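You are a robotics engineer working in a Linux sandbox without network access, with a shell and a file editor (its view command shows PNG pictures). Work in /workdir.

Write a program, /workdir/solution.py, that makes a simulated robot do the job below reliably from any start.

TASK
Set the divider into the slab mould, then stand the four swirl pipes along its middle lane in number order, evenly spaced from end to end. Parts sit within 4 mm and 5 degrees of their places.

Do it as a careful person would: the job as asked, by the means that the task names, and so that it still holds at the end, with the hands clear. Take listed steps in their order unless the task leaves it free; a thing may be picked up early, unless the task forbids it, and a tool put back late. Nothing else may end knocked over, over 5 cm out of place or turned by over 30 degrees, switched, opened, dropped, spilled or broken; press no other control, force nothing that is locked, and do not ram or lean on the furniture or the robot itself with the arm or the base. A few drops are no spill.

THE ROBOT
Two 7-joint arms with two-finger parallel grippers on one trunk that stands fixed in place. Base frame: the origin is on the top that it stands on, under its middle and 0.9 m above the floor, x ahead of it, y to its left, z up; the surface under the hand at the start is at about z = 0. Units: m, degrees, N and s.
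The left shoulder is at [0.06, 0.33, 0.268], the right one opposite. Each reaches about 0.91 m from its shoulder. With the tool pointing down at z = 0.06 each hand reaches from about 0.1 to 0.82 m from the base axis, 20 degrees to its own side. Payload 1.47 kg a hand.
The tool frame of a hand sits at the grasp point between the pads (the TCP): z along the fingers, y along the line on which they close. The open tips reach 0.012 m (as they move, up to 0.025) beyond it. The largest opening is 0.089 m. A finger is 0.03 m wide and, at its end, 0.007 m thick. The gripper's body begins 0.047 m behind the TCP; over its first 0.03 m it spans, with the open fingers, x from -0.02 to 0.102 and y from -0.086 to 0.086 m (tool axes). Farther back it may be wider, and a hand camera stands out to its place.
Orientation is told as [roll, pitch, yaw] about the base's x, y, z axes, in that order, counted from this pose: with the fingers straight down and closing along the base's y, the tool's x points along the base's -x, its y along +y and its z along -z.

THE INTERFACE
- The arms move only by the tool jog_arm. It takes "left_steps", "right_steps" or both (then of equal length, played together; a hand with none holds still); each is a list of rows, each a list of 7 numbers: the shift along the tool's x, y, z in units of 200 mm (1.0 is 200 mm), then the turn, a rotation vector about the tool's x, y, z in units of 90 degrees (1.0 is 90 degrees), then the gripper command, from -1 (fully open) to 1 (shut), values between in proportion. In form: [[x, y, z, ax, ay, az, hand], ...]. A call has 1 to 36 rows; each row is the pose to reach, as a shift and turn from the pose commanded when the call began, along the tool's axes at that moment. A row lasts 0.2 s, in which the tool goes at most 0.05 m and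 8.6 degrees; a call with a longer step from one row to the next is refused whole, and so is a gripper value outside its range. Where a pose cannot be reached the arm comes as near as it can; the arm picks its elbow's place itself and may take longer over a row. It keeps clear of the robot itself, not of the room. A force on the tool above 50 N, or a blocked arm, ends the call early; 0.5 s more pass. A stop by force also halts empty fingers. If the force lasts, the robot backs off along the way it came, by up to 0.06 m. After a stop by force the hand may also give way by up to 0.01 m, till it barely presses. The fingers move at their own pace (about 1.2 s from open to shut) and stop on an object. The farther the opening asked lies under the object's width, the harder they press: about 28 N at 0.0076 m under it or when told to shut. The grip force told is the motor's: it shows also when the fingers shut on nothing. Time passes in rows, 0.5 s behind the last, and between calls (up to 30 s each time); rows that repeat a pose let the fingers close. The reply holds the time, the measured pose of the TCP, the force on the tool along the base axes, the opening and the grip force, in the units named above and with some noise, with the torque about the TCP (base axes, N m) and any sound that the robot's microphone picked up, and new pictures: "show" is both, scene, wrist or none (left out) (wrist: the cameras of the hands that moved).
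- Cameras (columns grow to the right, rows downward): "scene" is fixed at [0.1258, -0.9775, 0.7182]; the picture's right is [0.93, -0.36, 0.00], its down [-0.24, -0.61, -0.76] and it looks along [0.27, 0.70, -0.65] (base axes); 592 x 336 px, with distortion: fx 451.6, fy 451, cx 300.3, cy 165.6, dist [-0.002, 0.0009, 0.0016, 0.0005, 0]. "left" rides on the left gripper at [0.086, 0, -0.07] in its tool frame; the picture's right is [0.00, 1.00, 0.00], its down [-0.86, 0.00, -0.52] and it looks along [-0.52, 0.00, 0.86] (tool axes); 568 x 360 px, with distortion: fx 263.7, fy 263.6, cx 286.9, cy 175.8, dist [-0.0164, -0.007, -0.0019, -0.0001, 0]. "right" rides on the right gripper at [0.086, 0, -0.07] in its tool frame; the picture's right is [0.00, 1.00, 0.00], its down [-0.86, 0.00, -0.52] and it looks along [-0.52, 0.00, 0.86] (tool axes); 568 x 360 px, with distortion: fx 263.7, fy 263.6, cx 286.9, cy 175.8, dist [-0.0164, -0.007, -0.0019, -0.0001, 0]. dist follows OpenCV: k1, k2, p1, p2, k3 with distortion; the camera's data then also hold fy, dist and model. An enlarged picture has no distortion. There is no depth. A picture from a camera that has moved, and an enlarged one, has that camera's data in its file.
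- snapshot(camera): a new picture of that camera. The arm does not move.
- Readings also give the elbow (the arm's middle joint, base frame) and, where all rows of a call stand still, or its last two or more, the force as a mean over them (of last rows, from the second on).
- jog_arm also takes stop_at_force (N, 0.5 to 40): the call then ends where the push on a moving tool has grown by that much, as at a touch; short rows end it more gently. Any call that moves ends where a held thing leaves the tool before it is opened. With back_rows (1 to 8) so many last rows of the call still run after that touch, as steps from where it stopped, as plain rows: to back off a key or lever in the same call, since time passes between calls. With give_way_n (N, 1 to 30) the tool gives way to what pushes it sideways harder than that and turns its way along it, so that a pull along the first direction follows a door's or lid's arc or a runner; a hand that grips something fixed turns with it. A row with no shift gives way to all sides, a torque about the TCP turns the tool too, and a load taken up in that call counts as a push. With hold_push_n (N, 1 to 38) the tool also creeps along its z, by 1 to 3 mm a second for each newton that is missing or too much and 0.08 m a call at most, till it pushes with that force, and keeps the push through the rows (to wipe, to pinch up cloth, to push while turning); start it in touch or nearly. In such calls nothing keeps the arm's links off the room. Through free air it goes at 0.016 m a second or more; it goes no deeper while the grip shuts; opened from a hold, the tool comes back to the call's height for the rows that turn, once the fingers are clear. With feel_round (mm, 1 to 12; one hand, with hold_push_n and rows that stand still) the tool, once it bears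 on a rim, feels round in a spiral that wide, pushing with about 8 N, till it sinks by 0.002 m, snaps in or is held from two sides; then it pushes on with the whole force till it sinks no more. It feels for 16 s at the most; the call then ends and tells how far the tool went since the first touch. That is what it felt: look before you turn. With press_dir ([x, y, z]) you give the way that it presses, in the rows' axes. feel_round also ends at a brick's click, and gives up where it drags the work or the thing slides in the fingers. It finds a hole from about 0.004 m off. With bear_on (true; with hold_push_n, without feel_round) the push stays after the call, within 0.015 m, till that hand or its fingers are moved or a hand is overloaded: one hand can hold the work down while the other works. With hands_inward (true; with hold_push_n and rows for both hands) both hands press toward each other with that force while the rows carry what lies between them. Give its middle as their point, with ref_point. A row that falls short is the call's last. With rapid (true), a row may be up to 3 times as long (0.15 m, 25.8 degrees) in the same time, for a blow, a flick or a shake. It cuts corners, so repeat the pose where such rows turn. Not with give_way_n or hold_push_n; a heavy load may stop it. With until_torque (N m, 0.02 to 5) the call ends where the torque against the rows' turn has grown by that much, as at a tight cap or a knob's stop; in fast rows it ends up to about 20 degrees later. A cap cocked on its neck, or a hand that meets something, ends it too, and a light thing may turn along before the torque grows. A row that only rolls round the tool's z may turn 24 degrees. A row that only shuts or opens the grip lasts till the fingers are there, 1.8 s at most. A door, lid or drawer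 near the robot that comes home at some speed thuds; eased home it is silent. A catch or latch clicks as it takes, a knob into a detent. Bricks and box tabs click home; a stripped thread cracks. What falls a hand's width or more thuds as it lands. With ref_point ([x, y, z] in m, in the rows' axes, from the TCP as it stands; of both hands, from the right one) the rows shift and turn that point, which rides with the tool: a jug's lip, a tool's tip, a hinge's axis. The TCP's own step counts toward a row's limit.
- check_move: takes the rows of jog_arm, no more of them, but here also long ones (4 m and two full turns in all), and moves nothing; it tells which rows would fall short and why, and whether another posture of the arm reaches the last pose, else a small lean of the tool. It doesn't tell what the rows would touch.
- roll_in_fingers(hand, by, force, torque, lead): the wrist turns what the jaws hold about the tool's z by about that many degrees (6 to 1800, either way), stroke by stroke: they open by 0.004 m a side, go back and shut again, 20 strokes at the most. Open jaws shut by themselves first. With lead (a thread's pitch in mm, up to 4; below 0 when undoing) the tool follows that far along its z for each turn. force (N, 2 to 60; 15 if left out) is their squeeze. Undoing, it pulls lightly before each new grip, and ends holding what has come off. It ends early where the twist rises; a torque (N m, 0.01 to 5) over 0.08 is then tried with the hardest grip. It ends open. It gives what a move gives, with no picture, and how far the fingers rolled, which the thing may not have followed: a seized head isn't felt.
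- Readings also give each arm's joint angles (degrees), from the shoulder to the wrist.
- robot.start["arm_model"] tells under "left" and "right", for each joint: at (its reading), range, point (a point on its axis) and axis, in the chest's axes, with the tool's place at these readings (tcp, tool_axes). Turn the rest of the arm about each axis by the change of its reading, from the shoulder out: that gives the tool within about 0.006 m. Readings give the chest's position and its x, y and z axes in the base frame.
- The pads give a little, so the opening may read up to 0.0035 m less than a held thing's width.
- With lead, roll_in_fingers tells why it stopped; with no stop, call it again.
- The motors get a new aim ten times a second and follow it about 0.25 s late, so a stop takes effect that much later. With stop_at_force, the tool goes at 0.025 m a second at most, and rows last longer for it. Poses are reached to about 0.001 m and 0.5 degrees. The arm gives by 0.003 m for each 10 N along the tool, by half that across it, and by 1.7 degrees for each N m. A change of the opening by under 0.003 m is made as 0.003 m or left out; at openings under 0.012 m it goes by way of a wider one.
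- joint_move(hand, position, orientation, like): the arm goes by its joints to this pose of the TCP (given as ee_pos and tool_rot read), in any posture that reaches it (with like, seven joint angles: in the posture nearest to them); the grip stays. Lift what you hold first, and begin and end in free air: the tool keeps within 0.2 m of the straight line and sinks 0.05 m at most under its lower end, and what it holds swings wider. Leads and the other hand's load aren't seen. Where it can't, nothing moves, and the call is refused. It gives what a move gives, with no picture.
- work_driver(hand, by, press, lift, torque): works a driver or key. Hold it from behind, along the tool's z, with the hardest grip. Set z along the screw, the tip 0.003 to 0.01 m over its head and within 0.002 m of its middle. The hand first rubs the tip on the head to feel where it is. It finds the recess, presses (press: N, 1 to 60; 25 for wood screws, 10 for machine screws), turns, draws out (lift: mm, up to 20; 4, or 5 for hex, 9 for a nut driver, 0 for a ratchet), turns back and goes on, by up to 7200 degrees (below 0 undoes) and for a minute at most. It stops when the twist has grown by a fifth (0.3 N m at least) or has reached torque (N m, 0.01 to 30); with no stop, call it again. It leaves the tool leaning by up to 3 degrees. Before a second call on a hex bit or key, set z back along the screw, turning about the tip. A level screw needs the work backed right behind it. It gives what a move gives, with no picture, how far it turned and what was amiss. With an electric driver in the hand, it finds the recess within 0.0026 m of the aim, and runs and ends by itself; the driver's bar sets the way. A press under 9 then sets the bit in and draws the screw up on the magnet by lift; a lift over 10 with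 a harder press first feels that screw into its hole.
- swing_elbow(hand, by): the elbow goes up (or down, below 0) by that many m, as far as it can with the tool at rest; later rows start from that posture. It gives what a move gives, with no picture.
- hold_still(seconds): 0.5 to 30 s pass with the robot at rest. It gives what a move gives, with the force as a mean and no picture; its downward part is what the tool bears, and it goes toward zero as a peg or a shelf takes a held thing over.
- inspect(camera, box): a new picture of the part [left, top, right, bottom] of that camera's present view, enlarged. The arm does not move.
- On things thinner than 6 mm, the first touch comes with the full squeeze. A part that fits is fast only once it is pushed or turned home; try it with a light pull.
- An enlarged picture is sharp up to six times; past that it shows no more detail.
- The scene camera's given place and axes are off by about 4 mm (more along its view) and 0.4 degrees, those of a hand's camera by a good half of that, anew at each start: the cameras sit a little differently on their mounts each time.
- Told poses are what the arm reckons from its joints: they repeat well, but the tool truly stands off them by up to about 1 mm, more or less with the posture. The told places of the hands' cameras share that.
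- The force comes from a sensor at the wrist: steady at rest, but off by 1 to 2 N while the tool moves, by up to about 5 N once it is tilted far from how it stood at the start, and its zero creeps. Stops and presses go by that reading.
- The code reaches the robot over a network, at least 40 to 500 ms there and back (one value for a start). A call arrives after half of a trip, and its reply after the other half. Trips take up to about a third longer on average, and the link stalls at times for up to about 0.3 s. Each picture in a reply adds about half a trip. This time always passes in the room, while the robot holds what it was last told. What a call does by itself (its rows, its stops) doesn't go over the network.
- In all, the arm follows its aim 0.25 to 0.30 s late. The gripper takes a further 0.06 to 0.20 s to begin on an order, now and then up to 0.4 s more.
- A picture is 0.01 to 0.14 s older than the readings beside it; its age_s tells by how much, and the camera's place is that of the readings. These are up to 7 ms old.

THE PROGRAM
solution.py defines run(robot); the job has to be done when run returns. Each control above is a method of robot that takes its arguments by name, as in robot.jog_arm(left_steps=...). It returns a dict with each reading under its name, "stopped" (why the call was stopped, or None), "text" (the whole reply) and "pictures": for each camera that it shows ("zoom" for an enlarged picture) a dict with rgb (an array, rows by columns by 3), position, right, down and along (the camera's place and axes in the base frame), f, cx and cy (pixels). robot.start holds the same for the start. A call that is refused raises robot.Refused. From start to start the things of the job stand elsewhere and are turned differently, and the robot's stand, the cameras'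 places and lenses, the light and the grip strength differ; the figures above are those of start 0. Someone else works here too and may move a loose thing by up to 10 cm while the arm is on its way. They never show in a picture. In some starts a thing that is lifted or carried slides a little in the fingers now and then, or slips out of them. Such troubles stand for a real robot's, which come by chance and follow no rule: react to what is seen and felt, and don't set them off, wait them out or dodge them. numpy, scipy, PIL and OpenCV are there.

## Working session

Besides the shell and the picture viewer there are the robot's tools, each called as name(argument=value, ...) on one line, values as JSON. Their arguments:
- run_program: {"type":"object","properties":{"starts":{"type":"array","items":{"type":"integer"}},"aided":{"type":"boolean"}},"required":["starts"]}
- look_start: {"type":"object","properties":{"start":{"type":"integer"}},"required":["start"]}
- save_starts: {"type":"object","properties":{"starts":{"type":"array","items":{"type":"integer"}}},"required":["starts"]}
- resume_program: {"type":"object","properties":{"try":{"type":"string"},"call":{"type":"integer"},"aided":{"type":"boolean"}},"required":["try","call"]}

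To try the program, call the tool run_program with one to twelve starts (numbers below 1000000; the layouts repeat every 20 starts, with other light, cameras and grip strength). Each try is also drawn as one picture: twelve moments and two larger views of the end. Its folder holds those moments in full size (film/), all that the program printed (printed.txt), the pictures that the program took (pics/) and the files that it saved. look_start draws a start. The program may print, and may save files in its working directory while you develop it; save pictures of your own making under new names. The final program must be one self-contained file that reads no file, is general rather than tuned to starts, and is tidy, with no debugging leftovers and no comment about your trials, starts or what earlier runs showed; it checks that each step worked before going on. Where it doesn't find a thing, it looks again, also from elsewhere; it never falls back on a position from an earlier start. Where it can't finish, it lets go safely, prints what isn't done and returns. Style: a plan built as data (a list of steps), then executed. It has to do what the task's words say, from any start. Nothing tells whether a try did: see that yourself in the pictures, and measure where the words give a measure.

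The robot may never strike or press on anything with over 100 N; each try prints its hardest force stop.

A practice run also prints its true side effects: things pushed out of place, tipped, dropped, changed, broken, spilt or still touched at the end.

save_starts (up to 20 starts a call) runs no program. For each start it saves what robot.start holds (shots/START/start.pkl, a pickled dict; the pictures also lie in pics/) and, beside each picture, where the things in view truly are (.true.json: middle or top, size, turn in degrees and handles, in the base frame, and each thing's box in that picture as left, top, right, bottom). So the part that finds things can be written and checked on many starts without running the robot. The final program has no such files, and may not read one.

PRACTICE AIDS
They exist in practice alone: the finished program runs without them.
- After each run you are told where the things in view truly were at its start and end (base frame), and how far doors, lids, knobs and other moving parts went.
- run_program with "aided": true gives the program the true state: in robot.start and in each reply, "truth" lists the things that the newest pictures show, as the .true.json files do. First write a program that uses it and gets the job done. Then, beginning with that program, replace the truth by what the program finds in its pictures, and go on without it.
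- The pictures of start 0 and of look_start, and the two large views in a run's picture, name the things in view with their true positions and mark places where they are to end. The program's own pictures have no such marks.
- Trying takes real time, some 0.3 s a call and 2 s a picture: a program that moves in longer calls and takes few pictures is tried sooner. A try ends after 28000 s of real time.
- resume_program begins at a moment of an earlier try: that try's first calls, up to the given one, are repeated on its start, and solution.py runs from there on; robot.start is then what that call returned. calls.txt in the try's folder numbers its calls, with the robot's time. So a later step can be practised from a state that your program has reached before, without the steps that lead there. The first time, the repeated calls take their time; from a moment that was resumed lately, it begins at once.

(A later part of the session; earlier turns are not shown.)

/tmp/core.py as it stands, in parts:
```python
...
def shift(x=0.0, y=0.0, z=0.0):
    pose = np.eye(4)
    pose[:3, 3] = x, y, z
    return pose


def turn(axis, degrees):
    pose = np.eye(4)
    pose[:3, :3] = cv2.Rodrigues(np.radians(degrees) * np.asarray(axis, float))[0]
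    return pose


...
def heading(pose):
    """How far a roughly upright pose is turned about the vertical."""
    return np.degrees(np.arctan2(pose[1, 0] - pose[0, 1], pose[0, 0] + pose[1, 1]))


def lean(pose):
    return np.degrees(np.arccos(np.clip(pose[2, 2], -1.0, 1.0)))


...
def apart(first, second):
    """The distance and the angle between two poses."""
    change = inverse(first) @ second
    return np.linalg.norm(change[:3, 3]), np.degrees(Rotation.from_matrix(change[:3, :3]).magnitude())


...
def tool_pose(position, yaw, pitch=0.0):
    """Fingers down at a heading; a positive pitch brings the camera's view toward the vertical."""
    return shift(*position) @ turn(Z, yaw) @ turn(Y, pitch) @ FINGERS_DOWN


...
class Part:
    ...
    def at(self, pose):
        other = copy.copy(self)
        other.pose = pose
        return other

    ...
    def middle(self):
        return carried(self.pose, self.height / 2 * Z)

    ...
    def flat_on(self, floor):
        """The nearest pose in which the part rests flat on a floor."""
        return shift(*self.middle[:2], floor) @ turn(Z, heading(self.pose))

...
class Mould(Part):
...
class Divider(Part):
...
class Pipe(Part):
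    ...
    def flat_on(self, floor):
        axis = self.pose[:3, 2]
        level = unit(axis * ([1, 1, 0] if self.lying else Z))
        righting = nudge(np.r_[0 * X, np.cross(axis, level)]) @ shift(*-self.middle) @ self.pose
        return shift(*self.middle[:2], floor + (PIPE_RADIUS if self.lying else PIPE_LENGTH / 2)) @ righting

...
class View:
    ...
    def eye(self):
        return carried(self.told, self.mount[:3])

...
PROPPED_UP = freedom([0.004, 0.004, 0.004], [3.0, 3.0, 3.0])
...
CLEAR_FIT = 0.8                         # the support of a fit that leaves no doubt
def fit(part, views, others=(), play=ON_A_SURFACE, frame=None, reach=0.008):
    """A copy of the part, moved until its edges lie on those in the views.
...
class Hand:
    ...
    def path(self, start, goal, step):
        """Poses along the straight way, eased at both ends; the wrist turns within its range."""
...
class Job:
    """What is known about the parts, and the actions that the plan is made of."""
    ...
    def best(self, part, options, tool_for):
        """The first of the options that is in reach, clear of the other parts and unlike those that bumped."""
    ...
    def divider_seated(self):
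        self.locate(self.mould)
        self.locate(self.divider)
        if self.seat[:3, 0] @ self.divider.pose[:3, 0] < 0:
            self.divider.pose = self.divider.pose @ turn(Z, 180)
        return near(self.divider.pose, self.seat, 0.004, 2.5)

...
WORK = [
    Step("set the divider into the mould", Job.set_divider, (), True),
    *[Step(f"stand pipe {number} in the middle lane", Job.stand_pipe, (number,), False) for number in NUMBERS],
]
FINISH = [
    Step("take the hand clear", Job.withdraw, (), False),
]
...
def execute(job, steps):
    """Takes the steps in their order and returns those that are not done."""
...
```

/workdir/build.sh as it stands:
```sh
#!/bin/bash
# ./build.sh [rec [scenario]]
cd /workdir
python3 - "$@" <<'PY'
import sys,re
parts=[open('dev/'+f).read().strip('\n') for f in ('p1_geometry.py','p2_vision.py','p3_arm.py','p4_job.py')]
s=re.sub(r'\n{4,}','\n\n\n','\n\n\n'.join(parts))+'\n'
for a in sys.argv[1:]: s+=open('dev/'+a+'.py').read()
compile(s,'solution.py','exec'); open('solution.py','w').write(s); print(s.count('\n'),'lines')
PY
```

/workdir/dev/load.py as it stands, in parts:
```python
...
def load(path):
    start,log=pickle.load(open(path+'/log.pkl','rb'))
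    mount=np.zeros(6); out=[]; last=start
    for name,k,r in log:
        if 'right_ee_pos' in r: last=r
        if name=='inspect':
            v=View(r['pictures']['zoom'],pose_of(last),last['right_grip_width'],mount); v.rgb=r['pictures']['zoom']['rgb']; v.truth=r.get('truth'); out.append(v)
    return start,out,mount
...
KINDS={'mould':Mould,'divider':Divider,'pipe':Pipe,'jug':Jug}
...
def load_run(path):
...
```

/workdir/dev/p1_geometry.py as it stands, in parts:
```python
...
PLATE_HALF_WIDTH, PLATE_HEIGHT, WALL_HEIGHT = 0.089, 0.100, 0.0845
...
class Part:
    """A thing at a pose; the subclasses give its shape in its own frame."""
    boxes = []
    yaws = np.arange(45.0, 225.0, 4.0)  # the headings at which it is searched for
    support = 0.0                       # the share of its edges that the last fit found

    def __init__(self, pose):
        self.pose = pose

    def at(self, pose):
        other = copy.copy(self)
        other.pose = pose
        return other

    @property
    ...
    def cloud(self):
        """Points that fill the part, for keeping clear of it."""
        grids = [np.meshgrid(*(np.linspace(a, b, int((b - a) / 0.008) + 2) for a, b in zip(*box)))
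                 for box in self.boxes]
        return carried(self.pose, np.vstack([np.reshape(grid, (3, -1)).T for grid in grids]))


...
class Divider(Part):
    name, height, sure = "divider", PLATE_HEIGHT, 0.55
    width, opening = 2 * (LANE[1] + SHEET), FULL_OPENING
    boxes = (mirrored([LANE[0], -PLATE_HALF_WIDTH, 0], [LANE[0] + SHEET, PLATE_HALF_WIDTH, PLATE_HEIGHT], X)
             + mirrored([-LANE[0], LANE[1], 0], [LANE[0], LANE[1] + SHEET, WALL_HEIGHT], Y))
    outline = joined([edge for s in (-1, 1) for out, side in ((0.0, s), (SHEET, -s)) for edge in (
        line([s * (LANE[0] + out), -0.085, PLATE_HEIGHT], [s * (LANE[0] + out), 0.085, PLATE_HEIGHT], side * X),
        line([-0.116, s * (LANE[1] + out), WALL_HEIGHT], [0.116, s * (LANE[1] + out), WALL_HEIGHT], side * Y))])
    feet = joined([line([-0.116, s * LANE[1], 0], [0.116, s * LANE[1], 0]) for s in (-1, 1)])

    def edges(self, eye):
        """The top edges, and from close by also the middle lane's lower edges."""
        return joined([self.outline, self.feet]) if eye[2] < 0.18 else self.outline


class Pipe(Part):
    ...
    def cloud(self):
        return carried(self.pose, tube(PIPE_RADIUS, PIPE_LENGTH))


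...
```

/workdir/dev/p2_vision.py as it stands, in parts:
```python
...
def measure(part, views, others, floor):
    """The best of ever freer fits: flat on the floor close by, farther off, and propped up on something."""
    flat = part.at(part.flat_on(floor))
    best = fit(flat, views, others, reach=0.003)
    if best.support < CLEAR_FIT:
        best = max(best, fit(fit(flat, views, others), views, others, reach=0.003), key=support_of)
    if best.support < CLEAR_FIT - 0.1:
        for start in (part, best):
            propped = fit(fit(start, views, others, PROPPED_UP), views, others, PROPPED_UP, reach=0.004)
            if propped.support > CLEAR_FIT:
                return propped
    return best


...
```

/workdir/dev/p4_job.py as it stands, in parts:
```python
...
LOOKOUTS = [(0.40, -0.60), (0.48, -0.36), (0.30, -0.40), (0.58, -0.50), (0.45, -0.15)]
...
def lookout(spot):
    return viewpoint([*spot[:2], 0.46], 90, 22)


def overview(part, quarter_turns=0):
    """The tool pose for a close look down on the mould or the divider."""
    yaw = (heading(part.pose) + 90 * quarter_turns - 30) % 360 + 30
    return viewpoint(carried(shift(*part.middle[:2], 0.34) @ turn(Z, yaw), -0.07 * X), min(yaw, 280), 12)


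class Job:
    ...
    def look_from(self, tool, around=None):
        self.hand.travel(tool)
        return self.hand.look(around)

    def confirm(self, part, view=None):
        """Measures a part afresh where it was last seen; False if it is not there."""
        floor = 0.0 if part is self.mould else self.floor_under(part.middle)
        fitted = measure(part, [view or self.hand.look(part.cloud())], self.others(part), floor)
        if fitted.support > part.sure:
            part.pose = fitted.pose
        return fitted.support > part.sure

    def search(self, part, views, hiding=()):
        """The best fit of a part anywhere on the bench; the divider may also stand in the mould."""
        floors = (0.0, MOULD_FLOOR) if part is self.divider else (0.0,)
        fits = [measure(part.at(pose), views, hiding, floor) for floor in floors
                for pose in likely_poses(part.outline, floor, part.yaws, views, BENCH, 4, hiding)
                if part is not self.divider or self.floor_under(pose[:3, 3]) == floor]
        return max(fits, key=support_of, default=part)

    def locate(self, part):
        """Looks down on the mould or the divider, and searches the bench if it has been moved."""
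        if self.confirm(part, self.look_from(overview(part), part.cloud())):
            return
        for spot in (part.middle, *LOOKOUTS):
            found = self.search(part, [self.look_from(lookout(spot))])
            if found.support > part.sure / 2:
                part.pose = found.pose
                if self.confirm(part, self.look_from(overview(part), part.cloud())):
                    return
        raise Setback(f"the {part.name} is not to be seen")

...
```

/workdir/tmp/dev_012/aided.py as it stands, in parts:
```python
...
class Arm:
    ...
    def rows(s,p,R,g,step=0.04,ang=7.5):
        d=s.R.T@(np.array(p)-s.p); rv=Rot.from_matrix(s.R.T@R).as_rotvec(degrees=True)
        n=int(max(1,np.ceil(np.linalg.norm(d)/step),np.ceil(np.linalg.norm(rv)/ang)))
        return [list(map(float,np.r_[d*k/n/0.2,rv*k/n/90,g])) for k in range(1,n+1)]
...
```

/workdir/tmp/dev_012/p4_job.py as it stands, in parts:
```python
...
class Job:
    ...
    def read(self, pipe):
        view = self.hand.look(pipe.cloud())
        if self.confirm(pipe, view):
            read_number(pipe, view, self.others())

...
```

```bash
cd /workdir && cat > dev/t34.py <<'EOF'
from load import *
import glob
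rng=np.random.default_rng(int(sys.argv[1])); rows=[]
runs=sorted(glob.glob('runs/017_*')+glob.glob('runs/018_*')+glob.glob('runs/020_*'))[int(sys.argv[1])::2]
for run in runs:
    if not os.path.exists(run+'/fits.pkl'): continue
    start,log,fits,views=load_run(run)
    cs=[f for f in fits if f[2]=='divider' and f[1].startswith('confirm') and f[5]>0.6 and f[0] in views]
    for f in cs[:5]+cs[-1:]:
        v=views[f[0]]; others=[KINDS[n](p) for n,p in f[6]]; true=Divider(f[4]); floor=f[4][2,3]
        for k in range(7):
            r=rng.uniform(0.005,0.04); a=rng.uniform(0,6.28)
            if k<2: a=np.radians(heading(true.pose))+k*np.pi; 
            part=Divider(shift(r*np.cos(a),r*np.sin(a))@true.pose@turn(Z,rng.normal(0,5)*(k>=2)))
            flat=part.at(part.flat_on(floor)); best=fit(flat,[v],others,reach=0.003)
            if best.support<CLEAR_FIT: best=max(best,fit(fit(flat,[v],others),[v],others,reach=0.003),key=support_of)
            if best.support>part.sure:
                rows.append((f[5],best.support,*apart(best.pose,true.pose),-1,0,0,v.eye[2])); continue
            for s in (part,best):
                p=fit(fit(s,[v],others,PROPPED_UP),[v],others,PROPPED_UP,reach=0.004)
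                rows.append((f[5],best.support,0,0,p.support,np.linalg.norm(p.middle-true.middle),apart(p.pose,true.pose)[1],v.eye[2]))
np.save('tmp/fa%s.npy'%sys.argv[1],rows)
EOF
(timeout 550 python3 dev/t34.py 0 & timeout 550 python3 dev/t34.py 1; wait); python3 - <<'EOF'
import numpy as np
np.set_printoptions(suppress=True,precision=3,linewidth=150)
r=np.vstack([np.load('/workdir/tmp/fa%d.npy'%k) for k in (0,1)])
print(len(r),'true support pct',np.percentile(r[:,0],[0,5,25,50,75]))
fl=r[r[:,4]<0]; print('flat accepted',len(fl),'wrong',((fl[:,2]>0.003)|(fl[:,3]>2)).sum()); print(fl[(fl[:,2]>0.003)|(fl[:,3]>2)][:10])
p=r[r[:,4]>=0]; wrong=(p[:,5]>0.004)|(p[:,6]>2.5)
for t in (0.55,0.6,0.65,0.7,0.75,0.8): print(t,'right',((p[:,4]>t)&~wrong).sum(),'wrong',((p[:,4]>t)&wrong).sum(),'of',len(p))
print(p[(p[:,4]>0.6)&wrong][:25])
EOF
```

```text
2327 true support pct [0.614 0.779 0.832 0.867 0.937]
flat accepted 193 wrong 16
[[ 0.94   0.876  0.026  0.012 -1.     0.     0.     0.197]
 [ 0.915  0.905  0.023  0.008 -1.     0.     0.     0.268]
 [ 0.963  0.926  0.02   0.028 -1.     0.     0.     0.271]
 [ 0.922  0.921  0.018  0.009 -1.     0.     0.     0.274]
 [ 0.962  0.914  0.018  0.023 -1.     0.     0.     0.272]
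 [ 0.96   0.883  0.027  0.026 -1.     0.     0.     0.272]
 [ 0.93   0.881  0.027  0.008 -1.     0.     0.     0.199]
 [ 0.946  0.935  0.015  0.017 -1.     0.     0.     0.268]
 [ 0.893  0.889  0.023  0.019 -1.     0.     0.     0.271]
 [ 0.885  0.869  0.027  0.021 -1.     0.     0.     0.272]]
0.55 right 74 wrong 30 of 2134
0.6 right 73 wrong 30 of 2134
0.65 right 73 wrong 25 of 2134
0.7 right 71 wrong 17 of 2134
0.75 right 70 wrong 8 of 2134
0.8 right 66 wrong 5 of 2134
[[0.832 0.47  0.    0.    0.699 0.005 1.462 0.337]
 [0.832 0.47  0.    0.    0.699 0.005 1.478 0.337]
 [0.864 0.287 0.    0.    0.726 0.007 2.976 0.341]
 [0.874 0.22  0.    0.    0.758 0.004 1.659 0.34 ]
 [0.665 0.207 0.    0.    0.742 0.005 1.256 0.34 ]
 [0.856 0.413 0.    0.    0.686 0.007 2.419 0.342]
 [0.856 0.413 0.    0.    0.686 0.007 2.416 0.342]
 [0.867 0.249 0.    0.    0.638 0.004 1.503 0.341]
 [0.867 0.214 0.    0.    0.781 0.007 2.302 0.339]
 [0.867 0.214 0.    0.    0.781 0.007 2.303 0.339]
 [0.849 0.423 0.    0.    0.707 0.005 1.56  0.339]
 [0.849 0.423 0.    0.    0.707 0.005 1.565 0.339]
 [0.943 0.082 0.    0.    0.635 0.021 7.002 0.202]
 [0.887 0.225 0.    0.    0.715 0.005 1.676 0.342]
 [0.887 0.125 0.    0.    0.627 0.004 2.132 0.342]
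 [0.884 0.41  0.    0.    0.708 0.005 1.601 0.342]
 [0.884 0.41  0.    0.    0.708 0.005 1.592 0.342]
 [0.871 0.393 0.    0.    0.684 0.007 2.411 0.338]
 [0.871 0.393 0.    0.    0.684 0.007 2.411 0.338]
 [0.871 0.392 0.    0.    0.684 0.007 2.41  0.338]
 [0.961 0.046 0.    0.    0.893 0.024 1.574 0.27 ]
 [0.943 0.113 0.    0.    0.636 0.013 2.389 0.2  ]
 [0.87  0.259 0.    0.    0.725 0.007 2.439 0.34 ]
 [0.87  0.259 0.    0.    0.725 0.007 2.442 0.34 ]
 [0.842 0.405 0.    0.    0.664 0.007 2.55  0.341]]
```

```bash
cd /workdir && python3 - <<'EOF'
def sub(f,a,b):
    s=open(f).read(); assert s.count(a)==1,(f,a,s.count(a)); open(f,'w').write(s.replace(a,b))
sub('dev/p1_geometry.py','''    support = 0.0                       # the share of its edges that the last fit found
''','''    support = 0.0                       # the share of its edges that the last fit found
    sure_if_propped = 0.8               # the support it takes to believe that it rests askew on something
''')
sub('dev/p1_geometry.py','''    name, height, sure = "divider", PLATE_HEIGHT, 0.55
''','''    name, height, sure, sure_if_propped = "divider", PLATE_HEIGHT, 0.55, 0.6
''')
sub('dev/p2_vision.py','''            if propped.support > CLEAR_FIT:
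''','''            if propped.support > (CLEAR_FIT if best.support > part.sure else part.sure_if_propped):
''')
sub('dev/p4_job.py','''        """Looks down on the mould or the divider, and searches the bench if it has been moved."""
''','''        """Looks down on the mould or the divider; if it is not there, searches and looks from other sides."""
''')
sub('dev/p4_job.py','''        for spot in (part.middle, *LOOKOUTS):
            found = self.search(part, [self.look_from(lookout(spot))])
            if found.support > part.sure / 2:
                part.pose = found.pose
                if self.confirm(part, self.look_from(overview(part), part.cloud())):
''','''        for spot, side in zip((part.middle, *LOOKOUTS), itertools.cycle((0, 1, 2))):
            found = self.search(part, [self.look_from(lookout(spot))])
            if found.support > part.sure / 2:
                part.pose = found.pose
                if self.confirm(part, self.look_from(overview(part, side), part.cloud())):
''')
EOF
./build.sh && diff tmp/solution_027.py solution.py
```

```text
1184 lines
208a209
>     sure_if_propped = 0.8               # the support it takes to believe that it rests askew on something
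250c251
<     name, height, sure = "divider", PLATE_HEIGHT, 0.55
---
>     name, height, sure, sure_if_propped = "divider", PLATE_HEIGHT, 0.55, 0.6
469c470
<             if propped.support > CLEAR_FIT:
---
>             if propped.support > (CLEAR_FIT if best.support > part.sure else part.sure_if_propped):
789c790
<         """Looks down on the mould or the divider, and searches the bench if it has been moved."""
---
>         """Looks down on the mould or the divider; if it is not there, searches and looks from other sides."""
792c793
<         for spot in (part.middle, *LOOKOUTS):
---
>         for spot, side in zip((part.middle, *LOOKOUTS), itertools.cycle((0, 1, 2))):
796c797
<                 if self.confirm(part, self.look_from(overview(part), part.cloud())):
---
>                 if self.confirm(part, self.look_from(overview(part, side), part.cloud())):
```

run_program(starts=[219])

```text
start 219: the program ran to its end; ended at 324 s after 223 calls; force stops 0; side effects: none; picture: runs/028_start219/film.png
truly, at the start (base frame, m): mould divider middle [0.472, -0.565, 0.05], turned -90.0 degrees; swirl pipe middle [0.3, -0.245, 0.055], turned -63.0 degrees; swirl pipe middle [0.434, -0.372, 0.055], turned -79.0 degrees; swirl pipe middle [0.522, -0.396, 0.055], turned -108.0 degrees; swirl pipe middle [0.578, -0.28, 0.055], turned -1.0 degrees; silicone spatula middle [0.383, 0.092, 0.108], turned 130.0 degrees; spray head middle [0.215, -0.165, 0.149], slid to -0.0 (shut 0.0, open 0.007); lye jug middle [0.41, -0.228, 0.068], turned 110.0 degrees; mixing bowl middle [0.355, 0.146, 0.076], turned -41.0 degrees; alcohol spray middle [0.215, -0.165, 0.067], turned -90.0 degrees; slab mould middle [0.265, -0.45, 0.039], turned -90.0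 degrees; white work mat middle [0.474, 0.155, 0.001], turned -90.0 degrees; bamboo swirl stick middle [0.26, -0.665, 0.004], turned -2.0 degrees; fragrance jar middle [0.622, 0.19, 0.046], turned -78.0 degrees; jar lid middle [0.65, -0.235, 0.007], turned -90.0 degrees
truly, at the end (base frame, m): mould divider middle [0.265, -0.45, 0.061], turned -90.0 degrees; swirl pipe middle [0.266, -0.358, 0.066], turned -145.0 degrees; swirl pipe middle [0.265, -0.42, 0.066], turned -91.0 degrees; swirl pipe middle [0.265, -0.481, 0.066], turned -90.0 degrees; swirl pipe middle [0.265, -0.544, 0.066], turned -91.0 degrees; silicone spatula middle [0.383, 0.092, 0.108], turned 130.0 degrees; mixing bowl middle [0.355, 0.146, 0.076], turned -41.0 degrees; slab mould middle [0.265, -0.45, 0.039], turned -90.0 degrees; lye jug middle [0.41, -0.228, 0.068], turned 110.0 degrees; spray head middle [0.215, -0.165, 0.149], slid to -0.0 (shut 0.0, open 0.007); white work mat middle [0.474, 0.155, 0.001], turned -90.0 degrees; bamboo swirl stick middle [0.26, -0.665, 0.004], turned -2.0 degrees
truly, parts that move: spray head slides from 0 (shut) to 7 (open) mm: -0 at the start, -0 to -0 on the way, -0 at the end; dial turns from 0 (shut) to 355 (open) degrees: 0 at the start, 0 to 0 on the way, 0 at the end
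Done.
```

```bash
cd /workdir && python3 - <<'EOF'
import pickle,numpy as np
m,ps=pickle.load(open('tmp/c219.pkl','rb'))
open('dev/res219.py','w').write('''

class _R:
    def __init__(s, r):
        s._r = r; s.Refused = r.Refused
        s.start = dict(r.start); s.start["pictures"] = {k: r.snapshot(camera=k)["pictures"][k] for k in ("left", "right")}
    def __getattr__(s, n): return getattr(s._r, n)
def run(robot):
    job = Job(_R(robot))
    job.hand.mount[:] = %r
    job.hand.home = tool_pose([0.3556, -0.3756, 0.36], 0); job.hand.home_joints = np.array([-54.9, -42.6, 30.0, 127.3, 19.6, 91.2, 148.3])
    job.mould, job.divider = Mould(np.array(%r)), Divider(np.array(%r))
    job.free_patch = job.divider.pose
    job.divider_seated(); print("divider", job.divider.middle.round(4), round(lean(job.divider.pose), 1))
    print("undone", execute(job, WORK[:1]) + execute(job, FINISH))
''' % (m.tolist(),ps[0].tolist(),ps[1].tolist()))
EOF
./build.sh res219
```

```text
1199 lines
```

resume_program(try="027_start219", call=35)

```text
start 219: the program ran to its end; ended at 143 s after 34 calls; force stops 0; side effects: none; picture: runs/029_start219/film.png
truly, at the start (base frame, m): mould divider middle [0.472, -0.565, 0.05], turned -90.0 degrees; swirl pipe middle [0.3, -0.245, 0.055], turned -63.0 degrees; swirl pipe middle [0.434, -0.372, 0.055], turned -79.0 degrees; swirl pipe middle [0.522, -0.396, 0.055], turned -108.0 degrees; swirl pipe middle [0.578, -0.28, 0.055], turned -1.0 degrees; silicone spatula middle [0.383, 0.092, 0.108], turned 130.0 degrees; spray head middle [0.215, -0.165, 0.149], slid to -0.0 (shut 0.0, open 0.007); lye jug middle [0.41, -0.228, 0.068], turned 110.0 degrees; mixing bowl middle [0.355, 0.146, 0.076], turned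 -41.0 degrees; alcohol spray middle [0.215, -0.165, 0.067], turned -90.0 degrees; slab mould middle [0.265, -0.45, 0.039], turned -90.0 degrees; white work mat middle [0.474, 0.155, 0.001], turned -90.0 degrees; bamboo swirl stick middle [0.26, -0.665, 0.004], turned -2.0 degrees; fragrance jar middle [0.622, 0.19, 0.046], turned -78.0 degrees; jar lid middle [0.65, -0.235, 0.007], turned -90.0 degrees
truly, at the end (base frame, m): mould divider middle [0.266, -0.45, 0.061], turned -90.0 degrees; swirl pipe middle [0.3, -0.245, 0.055], turned -63.0 degrees; swirl pipe middle [0.434, -0.372, 0.055], turned -79.0 degrees; swirl pipe middle [0.522, -0.396, 0.055], turned -108.0 degrees; swirl pipe middle [0.578, -0.28, 0.055], turned -1.0 degrees; spray head middle [0.215, -0.165, 0.149], slid to -0.0 (shut 0.0, open 0.007); silicone spatula middle [0.383, 0.092, 0.108], turned 130.0 degrees; lye jug middle [0.41, -0.228, 0.068], turned 110.0 degrees; slab mould middle [0.265, -0.45, 0.039], turned -90.0 degrees; mixing bowl middle [0.355, 0.146, 0.076], turned -41.0 degrees; alcohol spray middle [0.215, -0.165, 0.067], turned -90.0 degrees; white work mat middle [0.474, 0.155, 0.001], turned -90.0 degrees; cup of gold colourant middle [0.362, 0.473, 0.029], turned -90.0 degrees; gold-taped pouring jug middle [0.23, 0.486, 0.058], turned -12.0 degrees
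truly, parts that move: spray head slides from 0 (shut) to 7 (open) mm: -0 at the start, -0 to -0 on the way, -0 at the end; dial turns from 0 (shut) to 355 (open) degrees: 0 at the start, 0 to 0 on the way, 0 at the end
divider [ 0.4731 -0.568   0.054 ] 2.1
undone []
```

```bash
cd /workdir && ./build.sh && md5sum solution.py && tail -18 solution.py
```

```text
1184 lines
f57b201b3017033f8d5fbf2914fc6499  solution.py
            if step.vital:
                return undone + steps[index + 1:]
    return undone


def run(robot):
    job = Job(robot)
    undone = execute(job, PREPARATION)
    if undone:
        undone += WORK
    else:
        for _ in range(PASSES):         # a step leaves alone what it finds done, so the last pass only checks
            picks = job.picks
            undone = execute(job, WORK)
            if job.picks == picks or any(step.vital for step in undone):
                break
    undone += execute(job, FINISH)
    print("Not done: " + "; ".join(step.what for step in undone) if undone else "Done.")
```

run_program(starts=[230,231,232,233,234,235,236,237,238,239])

```text
start 230: the program ran to its end; ended at 303 s after 216 calls; force stops 0; side effects: none; picture: runs/030_start230/film.png
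truly, at the start (base frame, m): mould divider middle [0.472, -0.565, 0.05], turned -90.0 degrees; swirl pipe middle [0.426, -0.375, 0.055], turned -92.0 degrees; swirl pipe middle [0.487, -0.362, 0.055], turned -93.0 degrees; swirl pipe middle [0.562, -0.304, 0.055], turned -103.0 degrees; swirl pipe middle [0.58, -0.214, 0.055], turned -140.0 degrees; silicone spatula middle [0.383, 0.092, 0.108], turned 130.0 degrees; slab mould middle [0.265, -0.45, 0.039], turned -90.0 degrees; mixing bowl middle [0.355, 0.146, 0.076], turned -41.0 degrees; lye jug middle [0.41, -0.228, 0.068], turned 110.0 degrees; spray head middle [0.215, -0.165, 0.149], slid to -0.0 (shut 0.0, open 0.007); white work mat middle [0.475, 0.155, 0.001], turned -91.0 degrees; bamboo swirl stick middle [0.26, -0.665, 0.004], turned -2.0 degrees; fragrance jar middle [0.622, 0.19, 0.046], turned -78.0 degrees; alcohol spray middle [0.215, -0.165, 0.067], turned -90.0 degrees; mould lid middle [0.678, -0.585, 0.016], turned -90.0 degrees; jar lid middle [0.65, -0.235, 0.007], turned -90.0 degrees
truly, at the end (base frame, m): mould divider middle [0.265, -0.451, 0.061], turned -90.0 degrees; swirl pipe middle [0.266, -0.358, 0.066], turned -90.0 degrees; swirl pipe middle [0.265, -0.42, 0.066], turned -90.0 degrees; swirl pipe middle [0.265, -0.48, 0.066], turned -90.0 degrees; swirl pipe middle [0.265, -0.541, 0.066], turned -90.0 degrees; silicone spatula middle [0.383, 0.092, 0.108], turned 130.0 degrees; mixing bowl middle [0.355, 0.146, 0.076], turned -41.0 degrees; slab mould middle [0.265, -0.45, 0.039], turned -90.0 degrees; lye jug middle [0.41, -0.228, 0.068], turned 110.0 degrees; bamboo swirl stick middle [0.26, -0.665, 0.004], turned -2.0 degrees; white work mat middle [0.475, 0.155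, 0.001], turned -91.0 degrees; spray head middle [0.215, -0.165, 0.149], slid to -0.0 (shut 0.0, open 0.007)
truly, parts that move: spray head slides from 0 (shut) to 7 (open) mm: -0 at the start, -0 to -0 on the way, -0 at the end; dial turns from 0 (shut) to 355 (open) degrees: 0 at the start, 0 to 0 on the way, 0 at the end
Done.

start 231: the program ran to its end; ended at 301 s after 232 calls; force stops 0; side effects: none; picture: runs/030_start231/film.png
truly, at the start (base frame, m): mould divider middle [0.522, -0.615, 0.05], turned -90.0 degrees; swirl pipe middle [0.348, -0.298, 0.055], turned -73.0 degrees; swirl pipe middle [0.463, -0.439, 0.055], turned -92.0 degrees; swirl pipe middle [0.625, -0.432, 0.055], turned -80.0 degrees; swirl pipe middle [0.615, -0.258, 0.055], turned 133.0 degrees; silicone spatula middle [0.433, 0.042, 0.108], turned 130.0 degrees; mixing bowl middle [0.405, 0.096, 0.076], turned -41.0 degrees; slab mould middle [0.315, -0.5, 0.039], turned -90.0 degrees; lye jug middle [0.46, -0.278, 0.068], turned 110.0 degrees; white work mat middle [0.524, 0.105, 0.001], turned -90.0 degrees; fragrance jar middle [0.672, 0.14, 0.046], turned -78.0 degrees; bamboo swirl stick middle [0.31, -0.715, 0.004], turned -2.0 degrees; jar lid middle [0.7, -0.285, 0.007], turned -90.0 degrees
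truly, at the end (base frame, m): mould divider middle [0.315, -0.5, 0.061], turned -90.0 degrees; swirl pipe middle [0.316, -0.407, 0.066], turned -148.0 degrees; swirl pipe middle [0.316, -0.469, 0.066], turned -90.0 degrees; swirl pipe middle [0.315, -0.53, 0.066], turned -90.0 degrees; swirl pipe middle [0.315, -0.59, 0.066], turned -91.0 degrees; spray head middle [0.265, -0.215, 0.149], slid to -0.0 (shut 0.0, open 0.007); slab mould middle [0.315, -0.5, 0.039], turned -90.0 degrees; lye jug middle [0.46, -0.278, 0.068], turned 110.0 degrees; silicone spatula middle [0.433, 0.042, 0.108], turned 130.0 degrees; mixing bowl middle [0.405, 0.096, 0.076], turned -41.0 degrees; alcohol spray middle [0.265, -0.215, 0.067], turned -90.0 degrees
truly, parts that move: dial turns from 0 (shut) to 355 (open) degrees: 0 at the start, 0 to 0 on the way, 0 at the end; spray head slides from 0 (shut) to 7 (open) mm: -0 at the start, -0 to -0 on the way, -0 at the end
Done.

start 232: the program ran to its end; ended at 420 s after 270 calls; force stops 0; side effects: none; picture: runs/030_start232/film.png
truly, at the start (base frame, m): mould divider middle [0.472, -0.615, 0.05], turned -90.0 degrees; swirl pipe middle [0.417, -0.41, 0.055], turned -105.0 degrees; swirl pipe middle [0.489, -0.429, 0.055], turned -176.0 degrees; swirl pipe middle [0.549, -0.4, 0.055], turned -84.0 degrees; swirl pipe middle [0.57, -0.296, 0.055], turned -93.0 degrees; silicone spatula middle [0.383, 0.042, 0.108], turned 130.0 degrees; mixing bowl middle [0.355, 0.096, 0.076], turned -41.0 degrees; slab mould middle [0.265, -0.5, 0.039], turned -90.0 degrees; spray head middle [0.215, -0.215, 0.149], slid to -0.0 (shut 0.0, open 0.007); lye jug middle [0.41, -0.278, 0.068], turned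 110.0 degrees; white work mat middle [0.474, 0.105, 0.001], turned -90.0 degrees; alcohol spray middle [0.215, -0.215, 0.067], turned -90.0 degrees; fragrance jar middle [0.622, 0.14, 0.046], turned -78.0 degrees; bamboo swirl stick middle [0.26, -0.715, 0.004], turned -2.0 degrees; mould lid middle [0.678, -0.635, 0.016], turned -90.0 degrees; jar lid middle [0.65, -0.285, 0.007], turned -90.0 degrees
truly, at the end (base frame, m): mould divider middle [0.266, -0.501, 0.061], turned -90.0 degrees; swirl pipe middle [0.266, -0.408, 0.066], turned -90.0 degrees; swirl pipe middle [0.265, -0.47, 0.066], turned -91.0 degrees; swirl pipe middle [0.267, -0.531, 0.066], turned -90.0 degrees; swirl pipe middle [0.266, -0.591, 0.066], turned -91.0 degrees; silicone spatula middle [0.383, 0.042, 0.108], turned 130.0 degrees; slab mould middle [0.265, -0.5, 0.039], turned -90.0 degrees; mixing bowl middle [0.355, 0.096, 0.076], turned -41.0 degrees; lye jug middle [0.41, -0.278, 0.068], turned 110.0 degrees; spray head middle [0.215, -0.215, 0.149], slid to -0.0 (shut 0.0, open 0.007); white work mat middle [0.474, 0.105, 0.001], turned -90.0 degrees
truly, parts that move: spray head slides from 0 (shut) to 7 (open) mm: -0 at the start, -0 to -0 on the way, -0 at the end; dial turns from 0 (shut) to 355 (open) degrees: 0 at the start, 0 to 0 on the way, 0 at the end
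find the mould and the divider: the views from different sides do not agree
set the divider into the mould: it slipped out of the fingers
Done.

start 233: the program ran to its end; ended at 302 s after 210 calls; force stops 0; side effects: none; picture: runs/030_start233/film.png
truly, at the start (base frame, m): mould divider middle [0.472, -0.565, 0.05], turned -90.0 degrees; swirl pipe middle [0.421, -0.387, 0.055], turned -131.0 degrees; swirl pipe middle [0.487, -0.362, 0.055], turned -93.0 degrees; swirl pipe middle [0.561, -0.378, 0.055], turned -99.0 degrees; swirl pipe middle [0.573, -0.231, 0.055], turned -53.0 degrees; silicone spatula middle [0.383, 0.092, 0.108], turned 130.0 degrees; slab mould middle [0.265, -0.45, 0.039], turned -90.0 degrees; lye jug middle [0.41, -0.228, 0.068], turned 110.0 degrees; mixing bowl middle [0.355, 0.146, 0.076], turned -41.0 degrees; bamboo swirl stick middle [0.26, -0.665, 0.004], turned -2.0 degrees; white work mat middle [0.474, 0.155, 0.001], turned -90.0 degrees; mould lid middle [0.678, -0.585, 0.016], turned -90.0 degrees; fragrance jar middle [0.622, 0.19, 0.046], turned -78.0 degrees; alcohol spray middle [0.215, -0.165, 0.067], turned -90.0 degrees; jar lid middle [0.65, -0.235, 0.007], turned -90.0 degrees; dial middle [0.735, -0.245, 0.048], turned to 0.0 degrees (shut 0.0, open 355.0)
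truly, at the end (base frame, m): mould divider middle [0.265, -0.449, 0.061], turned -90.0 degrees; swirl pipe middle [0.265, -0.357, 0.066], turned -90.0 degrees; swirl pipe middle [0.266, -0.419, 0.066], turned -91.0 degrees; swirl pipe middle [0.264, -0.481, 0.066], turned -90.0 degrees; swirl pipe middle [0.265, -0.542, 0.066], turned -92.0 degrees; silicone spatula middle [0.383, 0.092, 0.108], turned 130.0 degrees; mixing bowl middle [0.355, 0.146, 0.076], turned -41.0 degrees; slab mould middle [0.265, -0.45, 0.039], turned -90.0 degrees; lye jug middle [0.41, -0.228, 0.068], turned 110.0 degrees; white work mat middle [0.474, 0.155, 0.001], turned -90.0 degrees; spray head middle [0.215, -0.165, 0.149], slid to -0.0 (shut 0.0, open 0.007); bamboo swirl stick middle [0.26, -0.665, 0.004], turned -2.0 degrees
truly, parts that move: dial turns from 0 (shut) to 355 (open) degrees: 0 at the start, 0 to 0 on the way, 0 at the end; spray head slides from 0 (shut) to 7 (open) mm: -0 at the start, -0 to -0 on the way, -0 at the end
Done.

start 234: the program ran to its end; ended at 433 s after 279 calls; force stops 0; side effects: none; picture: runs/030_start234/film.png
truly, at the start (base frame, m): mould divider middle [0.472, -0.565, 0.05], turned -90.0 degrees; swirl pipe middle [0.419, -0.371, 0.055], turned -92.0 degrees; swirl pipe middle [0.505, -0.388, 0.055], turned -92.0 degrees; swirl pipe middle [0.542, -0.244, 0.055], turned 91.0 degrees; swirl pipe middle [0.665, -0.376, 0.055], turned 90.0 degrees; spray head middle [0.215, -0.165, 0.149], slid to -0.0 (shut 0.0, open 0.007); silicone spatula middle [0.383, 0.092, 0.108], turned 130.0 degrees; lye jug middle [0.41, -0.228, 0.068], turned 110.0 degrees; alcohol spray middle [0.215, -0.165,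 0.067], turned -90.0 degrees; slab mould middle [0.265, -0.45, 0.039], turned -90.0 degrees; mixing bowl middle [0.355, 0.146, 0.076], turned -41.0 degrees; bamboo swirl stick middle [0.26, -0.665, 0.004], turned -2.0 degrees; white work mat middle [0.475, 0.155, 0.001], turned -91.0 degrees
truly, at the end (base frame, m): mould divider middle [0.266, -0.45, 0.061], turned -90.0 degrees; swirl pipe middle [0.267, -0.358, 0.066], turned -92.0 degrees; swirl pipe middle [0.266, -0.419, 0.066], turned -92.0 degrees; swirl pipe middle [0.266, -0.48, 0.066], turned -111.0 degrees; swirl pipe middle [0.265, -0.541, 0.066], turned -89.0 degrees; silicone spatula middle [0.383, 0.092, 0.108], turned 130.0 degrees; slab mould middle [0.265, -0.45, 0.039], turned -90.0 degrees; mixing bowl middle [0.355, 0.146, 0.076], turned -41.0 degrees; bamboo swirl stick middle [0.26, -0.665, 0.004], turned -2.0 degrees; spray head middle [0.215, -0.165, 0.149], slid to -0.0 (shut 0.0, open 0.007); lye jug middle [0.41, -0.228, 0.068], turned 110.0 degrees; white work mat middle [0.475, 0.155, 0.001], turned -91.0 degrees
truly, parts that move: spray head slides from 0 (shut) to 7 (open) mm: -0 at the start, -0 to -0 on the way, -0 at the end; dial turns from 0 (shut) to 355 (open) degrees: 0 at the start, 0 to 0 on the way, 0 at the end
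set the divider into the mould: it slipped out of the fingers
stand pipe 1 in the middle lane: it slipped out of the fingers
Done.

start 235: the program ran to its end; ended at 918 s after 607 calls; force stops 0; side effects: none; picture: runs/030_start235/film.png
truly, at the start (base frame, m): mould divider middle [0.472, -0.565, 0.05], turned -90.0 degrees; swirl pipe middle [0.42, -0.386, 0.055], turned -88.0 degrees; swirl pipe middle [0.48, -0.382, 0.055], turned -90.0 degrees; swirl pipe middle [0.548, -0.353, 0.055], turned -56.0 degrees; swirl pipe middle [0.633, -0.337, 0.055], turned 174.0 degrees; spray head middle [0.215, -0.165, 0.149], slid to -0.0 (shut 0.0, open 0.007); silicone spatula middle [0.383, 0.092, 0.108], turned 130.0 degrees; slab mould middle [0.265, -0.45, 0.039], turned -90.0 degrees; lye jug middle [0.41, -0.228, 0.068], turned 110.0 degrees; alcohol spray middle [0.215, -0.165, 0.067], turned -90.0 degrees; bamboo swirl stick middle [0.26, -0.665, 0.004], turned -2.0 degrees; mixing bowl middle [0.355, 0.146, 0.076], turned -41.0 degrees; mould lid middle [0.678, -0.585, 0.016], turned -90.0 degrees; white work mat middle [0.474, 0.155, 0.001], turned -90.0 degrees
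truly, at the end (base frame, m): mould divider middle [0.265, -0.45, 0.061], turned -90.0 degrees; swirl pipe middle [0.265, -0.357, 0.066], turned -42.0 degrees; swirl pipe middle [0.265, -0.419, 0.066], turned -90.0 degrees; swirl pipe middle [0.266, -0.48, 0.066], turned -90.0 degrees; swirl pipe middle [0.265, -0.543, 0.066], turned -90.0 degrees; silicone spatula middle [0.383, 0.092, 0.108], turned 130.0 degrees; mixing bowl middle [0.355, 0.146, 0.076], turned -41.0 degrees; slab mould middle [0.265, -0.45, 0.039], turned -90.0 degrees; bamboo swirl stick middle [0.26, -0.665, 0.004], turned -2.0 degrees; lye jug middle [0.41, -0.228, 0.068], turned 110.0 degrees; white work mat middle [0.474, 0.155, 0.001], turned -90.0 degrees; cup of gold colourant middle [0.362, 0.473, 0.029], turned -90.0 degrees; gold-taped pouring jug middle [0.23, 0.486, 0.058], turned -12.0 degrees; spray head middle [0.215, -0.165, 0.149], slid to -0.0 (shut 0.0, open 0.007)
truly, parts that move: spray head slides from 0 (shut) to 7 (open) mm: -0 at the start, -0 to -0 on the way, -0 at the end; dial turns from 0 (shut) to 355 (open) degrees: 0 at the start, 0 to 0 on the way, 0 at the end
stand pipe 4 in the middle lane: it slipped out of the fingers
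stand pipe 4 in the middle lane: the pipe is no longer where it was
stand pipe 4 in the middle lane: it slipped out of the fingers
stand pipe 4 in the middle lane: it slipped out of the fingers
Done.

start 236: the program ran to its end; ended at 370 s after 276 calls; force stops 0; side effects: none; picture: runs/030_start236/film.png
truly, at the start (base frame, m): mould divider middle [0.472, -0.565, 0.05], turned -90.0 degrees; swirl pipe middle [0.424, -0.374, 0.055], turned -101.0 degrees; swirl pipe middle [0.487, -0.362, 0.055], turned -93.0 degrees; swirl pipe middle [0.555, -0.259, 0.055], turned -112.0 degrees; swirl pipe middle [0.559, -0.357, 0.055], turned -93.0 degrees; silicone spatula middle [0.383, 0.092, 0.108], turned 130.0 degrees; lye jug middle [0.41, -0.228, 0.068], turned 110.0 degrees; spray head middle [0.215, -0.165, 0.149], slid to -0.0 (shut 0.0, open 0.007); mixing bowl middle [0.355, 0.146, 0.076], turned -41.0 degrees; alcohol spray middle [0.215, -0.165, 0.067], turned -90.0 degrees; slab mould middle [0.265, -0.45, 0.039], turned -90.0 degrees; white work mat middle [0.475, 0.155, 0.001], turned -91.0 degrees; jar lid middle [0.65, -0.235, 0.007], turned -90.0 degrees; dial middle [0.735, -0.245, 0.048], turned to 0.0 degrees (shut 0.0, open 355.0); fragrance jar middle [0.622, 0.19, 0.046], turned -78.0 degrees; bamboo swirl stick middle [0.26, -0.665, 0.004], turned -2.0 degrees
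truly, at the end (base frame, m): mould divider middle [0.266, -0.451, 0.061], turned -90.0 degrees; swirl pipe middle [0.266, -0.358, 0.066], turned -90.0 degrees; swirl pipe middle [0.266, -0.42, 0.066], turned -91.0 degrees; swirl pipe middle [0.266, -0.481, 0.066], turned -91.0 degrees; swirl pipe middle [0.264, -0.543, 0.066], turned -90.0 degrees; silicone spatula middle [0.383, 0.092, 0.108], turned 130.0 degrees; slab mould middle [0.265, -0.45, 0.039], turned -90.0 degrees; mixing bowl middle [0.355, 0.146, 0.076], turned -41.0 degrees; bamboo swirl stick middle [0.26, -0.665, 0.004], turned -2.0 degrees; white work mat middle [0.475, 0.155, 0.001], turned -91.0 degrees; gold-taped pouring jug middle [0.23, 0.486, 0.058], turned -12.0 degrees; lye jug middle [0.41, -0.228, 0.068], turned 110.0 degrees; spray head middle [0.215, -0.165, 0.149], slid to -0.0 (shut 0.0, open 0.007)
truly, parts that move: spray head slides from 0 (shut) to 7 (open) mm: -0 at the start, -0 to -0 on the way, -0 at the end; dial turns from 0 (shut) to 355 (open) degrees: 0 at the start, 0 to 0 on the way, 0 at the end
stand pipe 4 in the middle lane: it stands beside its place
Done.

start 237: the program ran to its end; ended at 373 s after 236 calls; force stops 0; side effects: none; picture: runs/030_start237/film.png
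truly, at the start (base frame, m): mould divider middle [0.472, -0.565, 0.05], turned -90.0 degrees; swirl pipe middle [0.414, -0.389, 0.055], turned -116.0 degrees; swirl pipe middle [0.484, -0.369, 0.055], turned -113.0 degrees; swirl pipe middle [0.558, -0.348, 0.055], turned -108.0 degrees; swirl pipe middle [0.66, -0.345, 0.055], turned -162.0 degrees; silicone spatula middle [0.383, 0.092, 0.108], turned 130.0 degrees; slab mould middle [0.265, -0.45, 0.039], turned -90.0 degrees; lye jug middle [0.41, -0.228, 0.068], turned 110.0 degrees; spray head middle [0.215, -0.165, 0.149], slid to -0.0 (shut 0.0, open 0.007); mixing bowl middle [0.355, 0.146, 0.076], turned -41.0 degrees; white work mat middle [0.475, 0.155, 0.001], turned -91.0 degrees; alcohol spray middle [0.215, -0.165, 0.067], turned -90.0 degrees; bamboo swirl stick middle [0.26, -0.665, 0.004], turned -2.0 degrees; fragrance jar middle [0.622, 0.19, 0.046], turned -78.0 degrees; jar lid middle [0.65, -0.235, 0.007], turned -90.0 degrees; mould lid middle [0.678, -0.585, 0.016], turned -90.0 degrees
truly, at the end (base frame, m): mould divider middle [0.265, -0.449, 0.061], turned -90.0 degrees; swirl pipe middle [0.266, -0.357, 0.066], turned -90.0 degrees; swirl pipe middle [0.266, -0.419, 0.066], turned -90.0 degrees; swirl pipe middle [0.266, -0.481, 0.066], turned -90.0 degrees; swirl pipe middle [0.265, -0.542, 0.066], turned -90.0 degrees; silicone spatula middle [0.383, 0.092, 0.108], turned 130.0 degrees; mixing bowl middle [0.355, 0.146, 0.076], turned -41.0 degrees; slab mould middle [0.265, -0.45, 0.039], turned -90.0 degrees; lye jug middle [0.41, -0.228, 0.068], turned 110.0 degrees; bamboo swirl stick middle [0.26, -0.665, 0.004], turned -2.0 degrees; white work mat middle [0.475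, 0.155, 0.001], turned -91.0 degrees; spray head middle [0.215, -0.165, 0.149], slid to -0.0 (shut 0.0, open 0.007)
truly, parts that move: spray head slides from 0 (shut) to 7 (open) mm: -0 at the start, -0 to -0 on the way, -0 at the end; dial turns from 0 (shut) to 355 (open) degrees: 0 at the start, 0 to 0 on the way, 0 at the end
set the divider into the mould: it slipped out of the fingers
Done.

start 238: the program ran to its end; ended at 327 s after 221 calls; force stops 0; side effects: none; picture: runs/030_start238/film.png
truly, at the start (base frame, m): mould divider middle [0.472, -0.565, 0.05], turned -90.0 degrees; swirl pipe middle [0.44, -0.372, 0.055], turned -102.0 degrees; swirl pipe middle [0.569, -0.377, 0.055], turned -16.0 degrees; swirl pipe middle [0.566, -0.19, 0.055], turned -88.0 degrees; swirl pipe middle [0.727, -0.362, 0.055], turned 25.0 degrees; silicone spatula middle [0.383, 0.092, 0.108], turned 130.0 degrees; lye jug middle [0.41, -0.228, 0.068], turned 110.0 degrees; slab mould middle [0.265, -0.45, 0.039], turned -90.0 degrees; mixing bowl middle [0.355, 0.146, 0.076], turned -41.0 degrees; alcohol spray middle [0.215, -0.165, 0.067], turned -90.0 degrees; jar lid middle [0.65, -0.235, 0.007], turned -90.0 degrees; white work mat middle [0.475, 0.155, 0.001], turned -91.0 degrees; bamboo swirl stick middle [0.26, -0.665, 0.004], turned -2.0 degrees; dial middle [0.735, -0.245, 0.048], turned to 0.0 degrees (shut 0.0, open 355.0); fragrance jar middle [0.622, 0.19, 0.046], turned -78.0 degrees; kitchen timer middle [0.735, -0.245, 0.017], turned -80.0 degrees
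truly, at the end (base frame, m): mould divider middle [0.266, -0.449, 0.061], turned -90.0 degrees; swirl pipe middle [0.266, -0.357, 0.066], turned -91.0 degrees; swirl pipe middle [0.266, -0.418, 0.066], turned -90.0 degrees; swirl pipe middle [0.265, -0.479, 0.066], turned -91.0 degrees; swirl pipe middle [0.266, -0.542, 0.066], turned -91.0 degrees; silicone spatula middle [0.383, 0.092, 0.108], turned 130.0 degrees; slab mould middle [0.265, -0.45, 0.039], turned -90.0 degrees; mixing bowl middle [0.355, 0.146, 0.076], turned -41.0 degrees; lye jug middle [0.41, -0.228, 0.068], turned 110.0 degrees; white work mat middle [0.475, 0.155, 0.001], turned -91.0 degrees; bamboo swirl stick middle [0.26, -0.665, 0.004], turned -2.0 degrees; cup of gold colourant middle [0.362, 0.473, 0.029], turned -90.0 degrees; gold-taped pouring jug middle [0.23, 0.486, 0.058], turned -12.0 degrees
truly, parts that move: dial turns from 0 (shut) to 355 (open) degrees: 0 at the start, 0 to 0 on the way, 0 at the end; spray head slides from 0 (shut) to 7 (open) mm: -0 at the start, -0 to -0 on the way, -0 at the end
Done.

start 239: the program ran to its end; ended at 314 s after 258 calls; force stops 0; side effects: none; picture: runs/030_start239/film.png
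truly, at the start (base frame, m): mould divider middle [0.472, -0.565, 0.05], turned -90.0 degrees; swirl pipe middle [0.3, -0.245, 0.055], turned -63.0 degrees; swirl pipe middle [0.434, -0.372, 0.055], turned -79.0 degrees; swirl pipe middle [0.522, -0.396, 0.055], turned -108.0 degrees; swirl pipe middle [0.578, -0.28, 0.055], turned -1.0 degrees; silicone spatula middle [0.383, 0.092, 0.108], turned 130.0 degrees; spray head middle [0.215, -0.165, 0.149], slid to -0.0 (shut 0.0, open 0.007); lye jug middle [0.41, -0.228, 0.068], turned 110.0 degrees; slab mould middle [0.265, -0.45, 0.039], turned -90.0 degrees; alcohol spray middle [0.215, -0.165, 0.067], turned -90.0 degrees; mixing bowl middle [0.355, 0.146, 0.076], turned -41.0 degrees; white work mat middle [0.474, 0.155, 0.001], turned -90.0 degrees; bamboo swirl stick middle [0.26, -0.665, 0.004], turned -2.0 degrees; mould lid middle [0.678, -0.585, 0.016], turned -90.0 degrees; jar lid middle [0.65, -0.235, 0.007], turned -90.0 degrees; fragrance jar middle [0.622, 0.19, 0.046], turned -78.0 degrees
truly, at the end (base frame, m): mould divider middle [0.266, -0.449, 0.061], turned -90.0 degrees; swirl pipe middle [0.267, -0.357, 0.066], turned -141.0 degrees; swirl pipe middle [0.266, -0.419, 0.066], turned -90.0 degrees; swirl pipe middle [0.266, -0.48, 0.066], turned -90.0 degrees; swirl pipe middle [0.266, -0.542, 0.066], turned -90.0 degrees; silicone spatula middle [0.383, 0.092, 0.108], turned 130.0 degrees; mixing bowl middle [0.355, 0.146, 0.076], turned -41.0 degrees; slab mould middle [0.265, -0.45, 0.039], turned -90.0 degrees; lye jug middle [0.41, -0.228, 0.068], turned 110.0 degrees; bamboo swirl stick middle [0.26, -0.665, 0.004], turned -2.0 degrees; white work mat middle [0.474, 0.155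, 0.001], turned -90.0 degrees; spray head middle [0.215, -0.165, 0.149], slid to -0.0 (shut 0.0, open 0.007)
truly, parts that move: spray head slides from 0 (shut) to 7 (open) mm: -0 at the start, -0 to -0 on the way, -0 at the end; dial turns from 0 (shut) to 355 (open) degrees: 0 at the start, 0 to 0 on the way, 0 at the end
stand pipe 2 in the middle lane: it slipped out of the fingers
Done.
```

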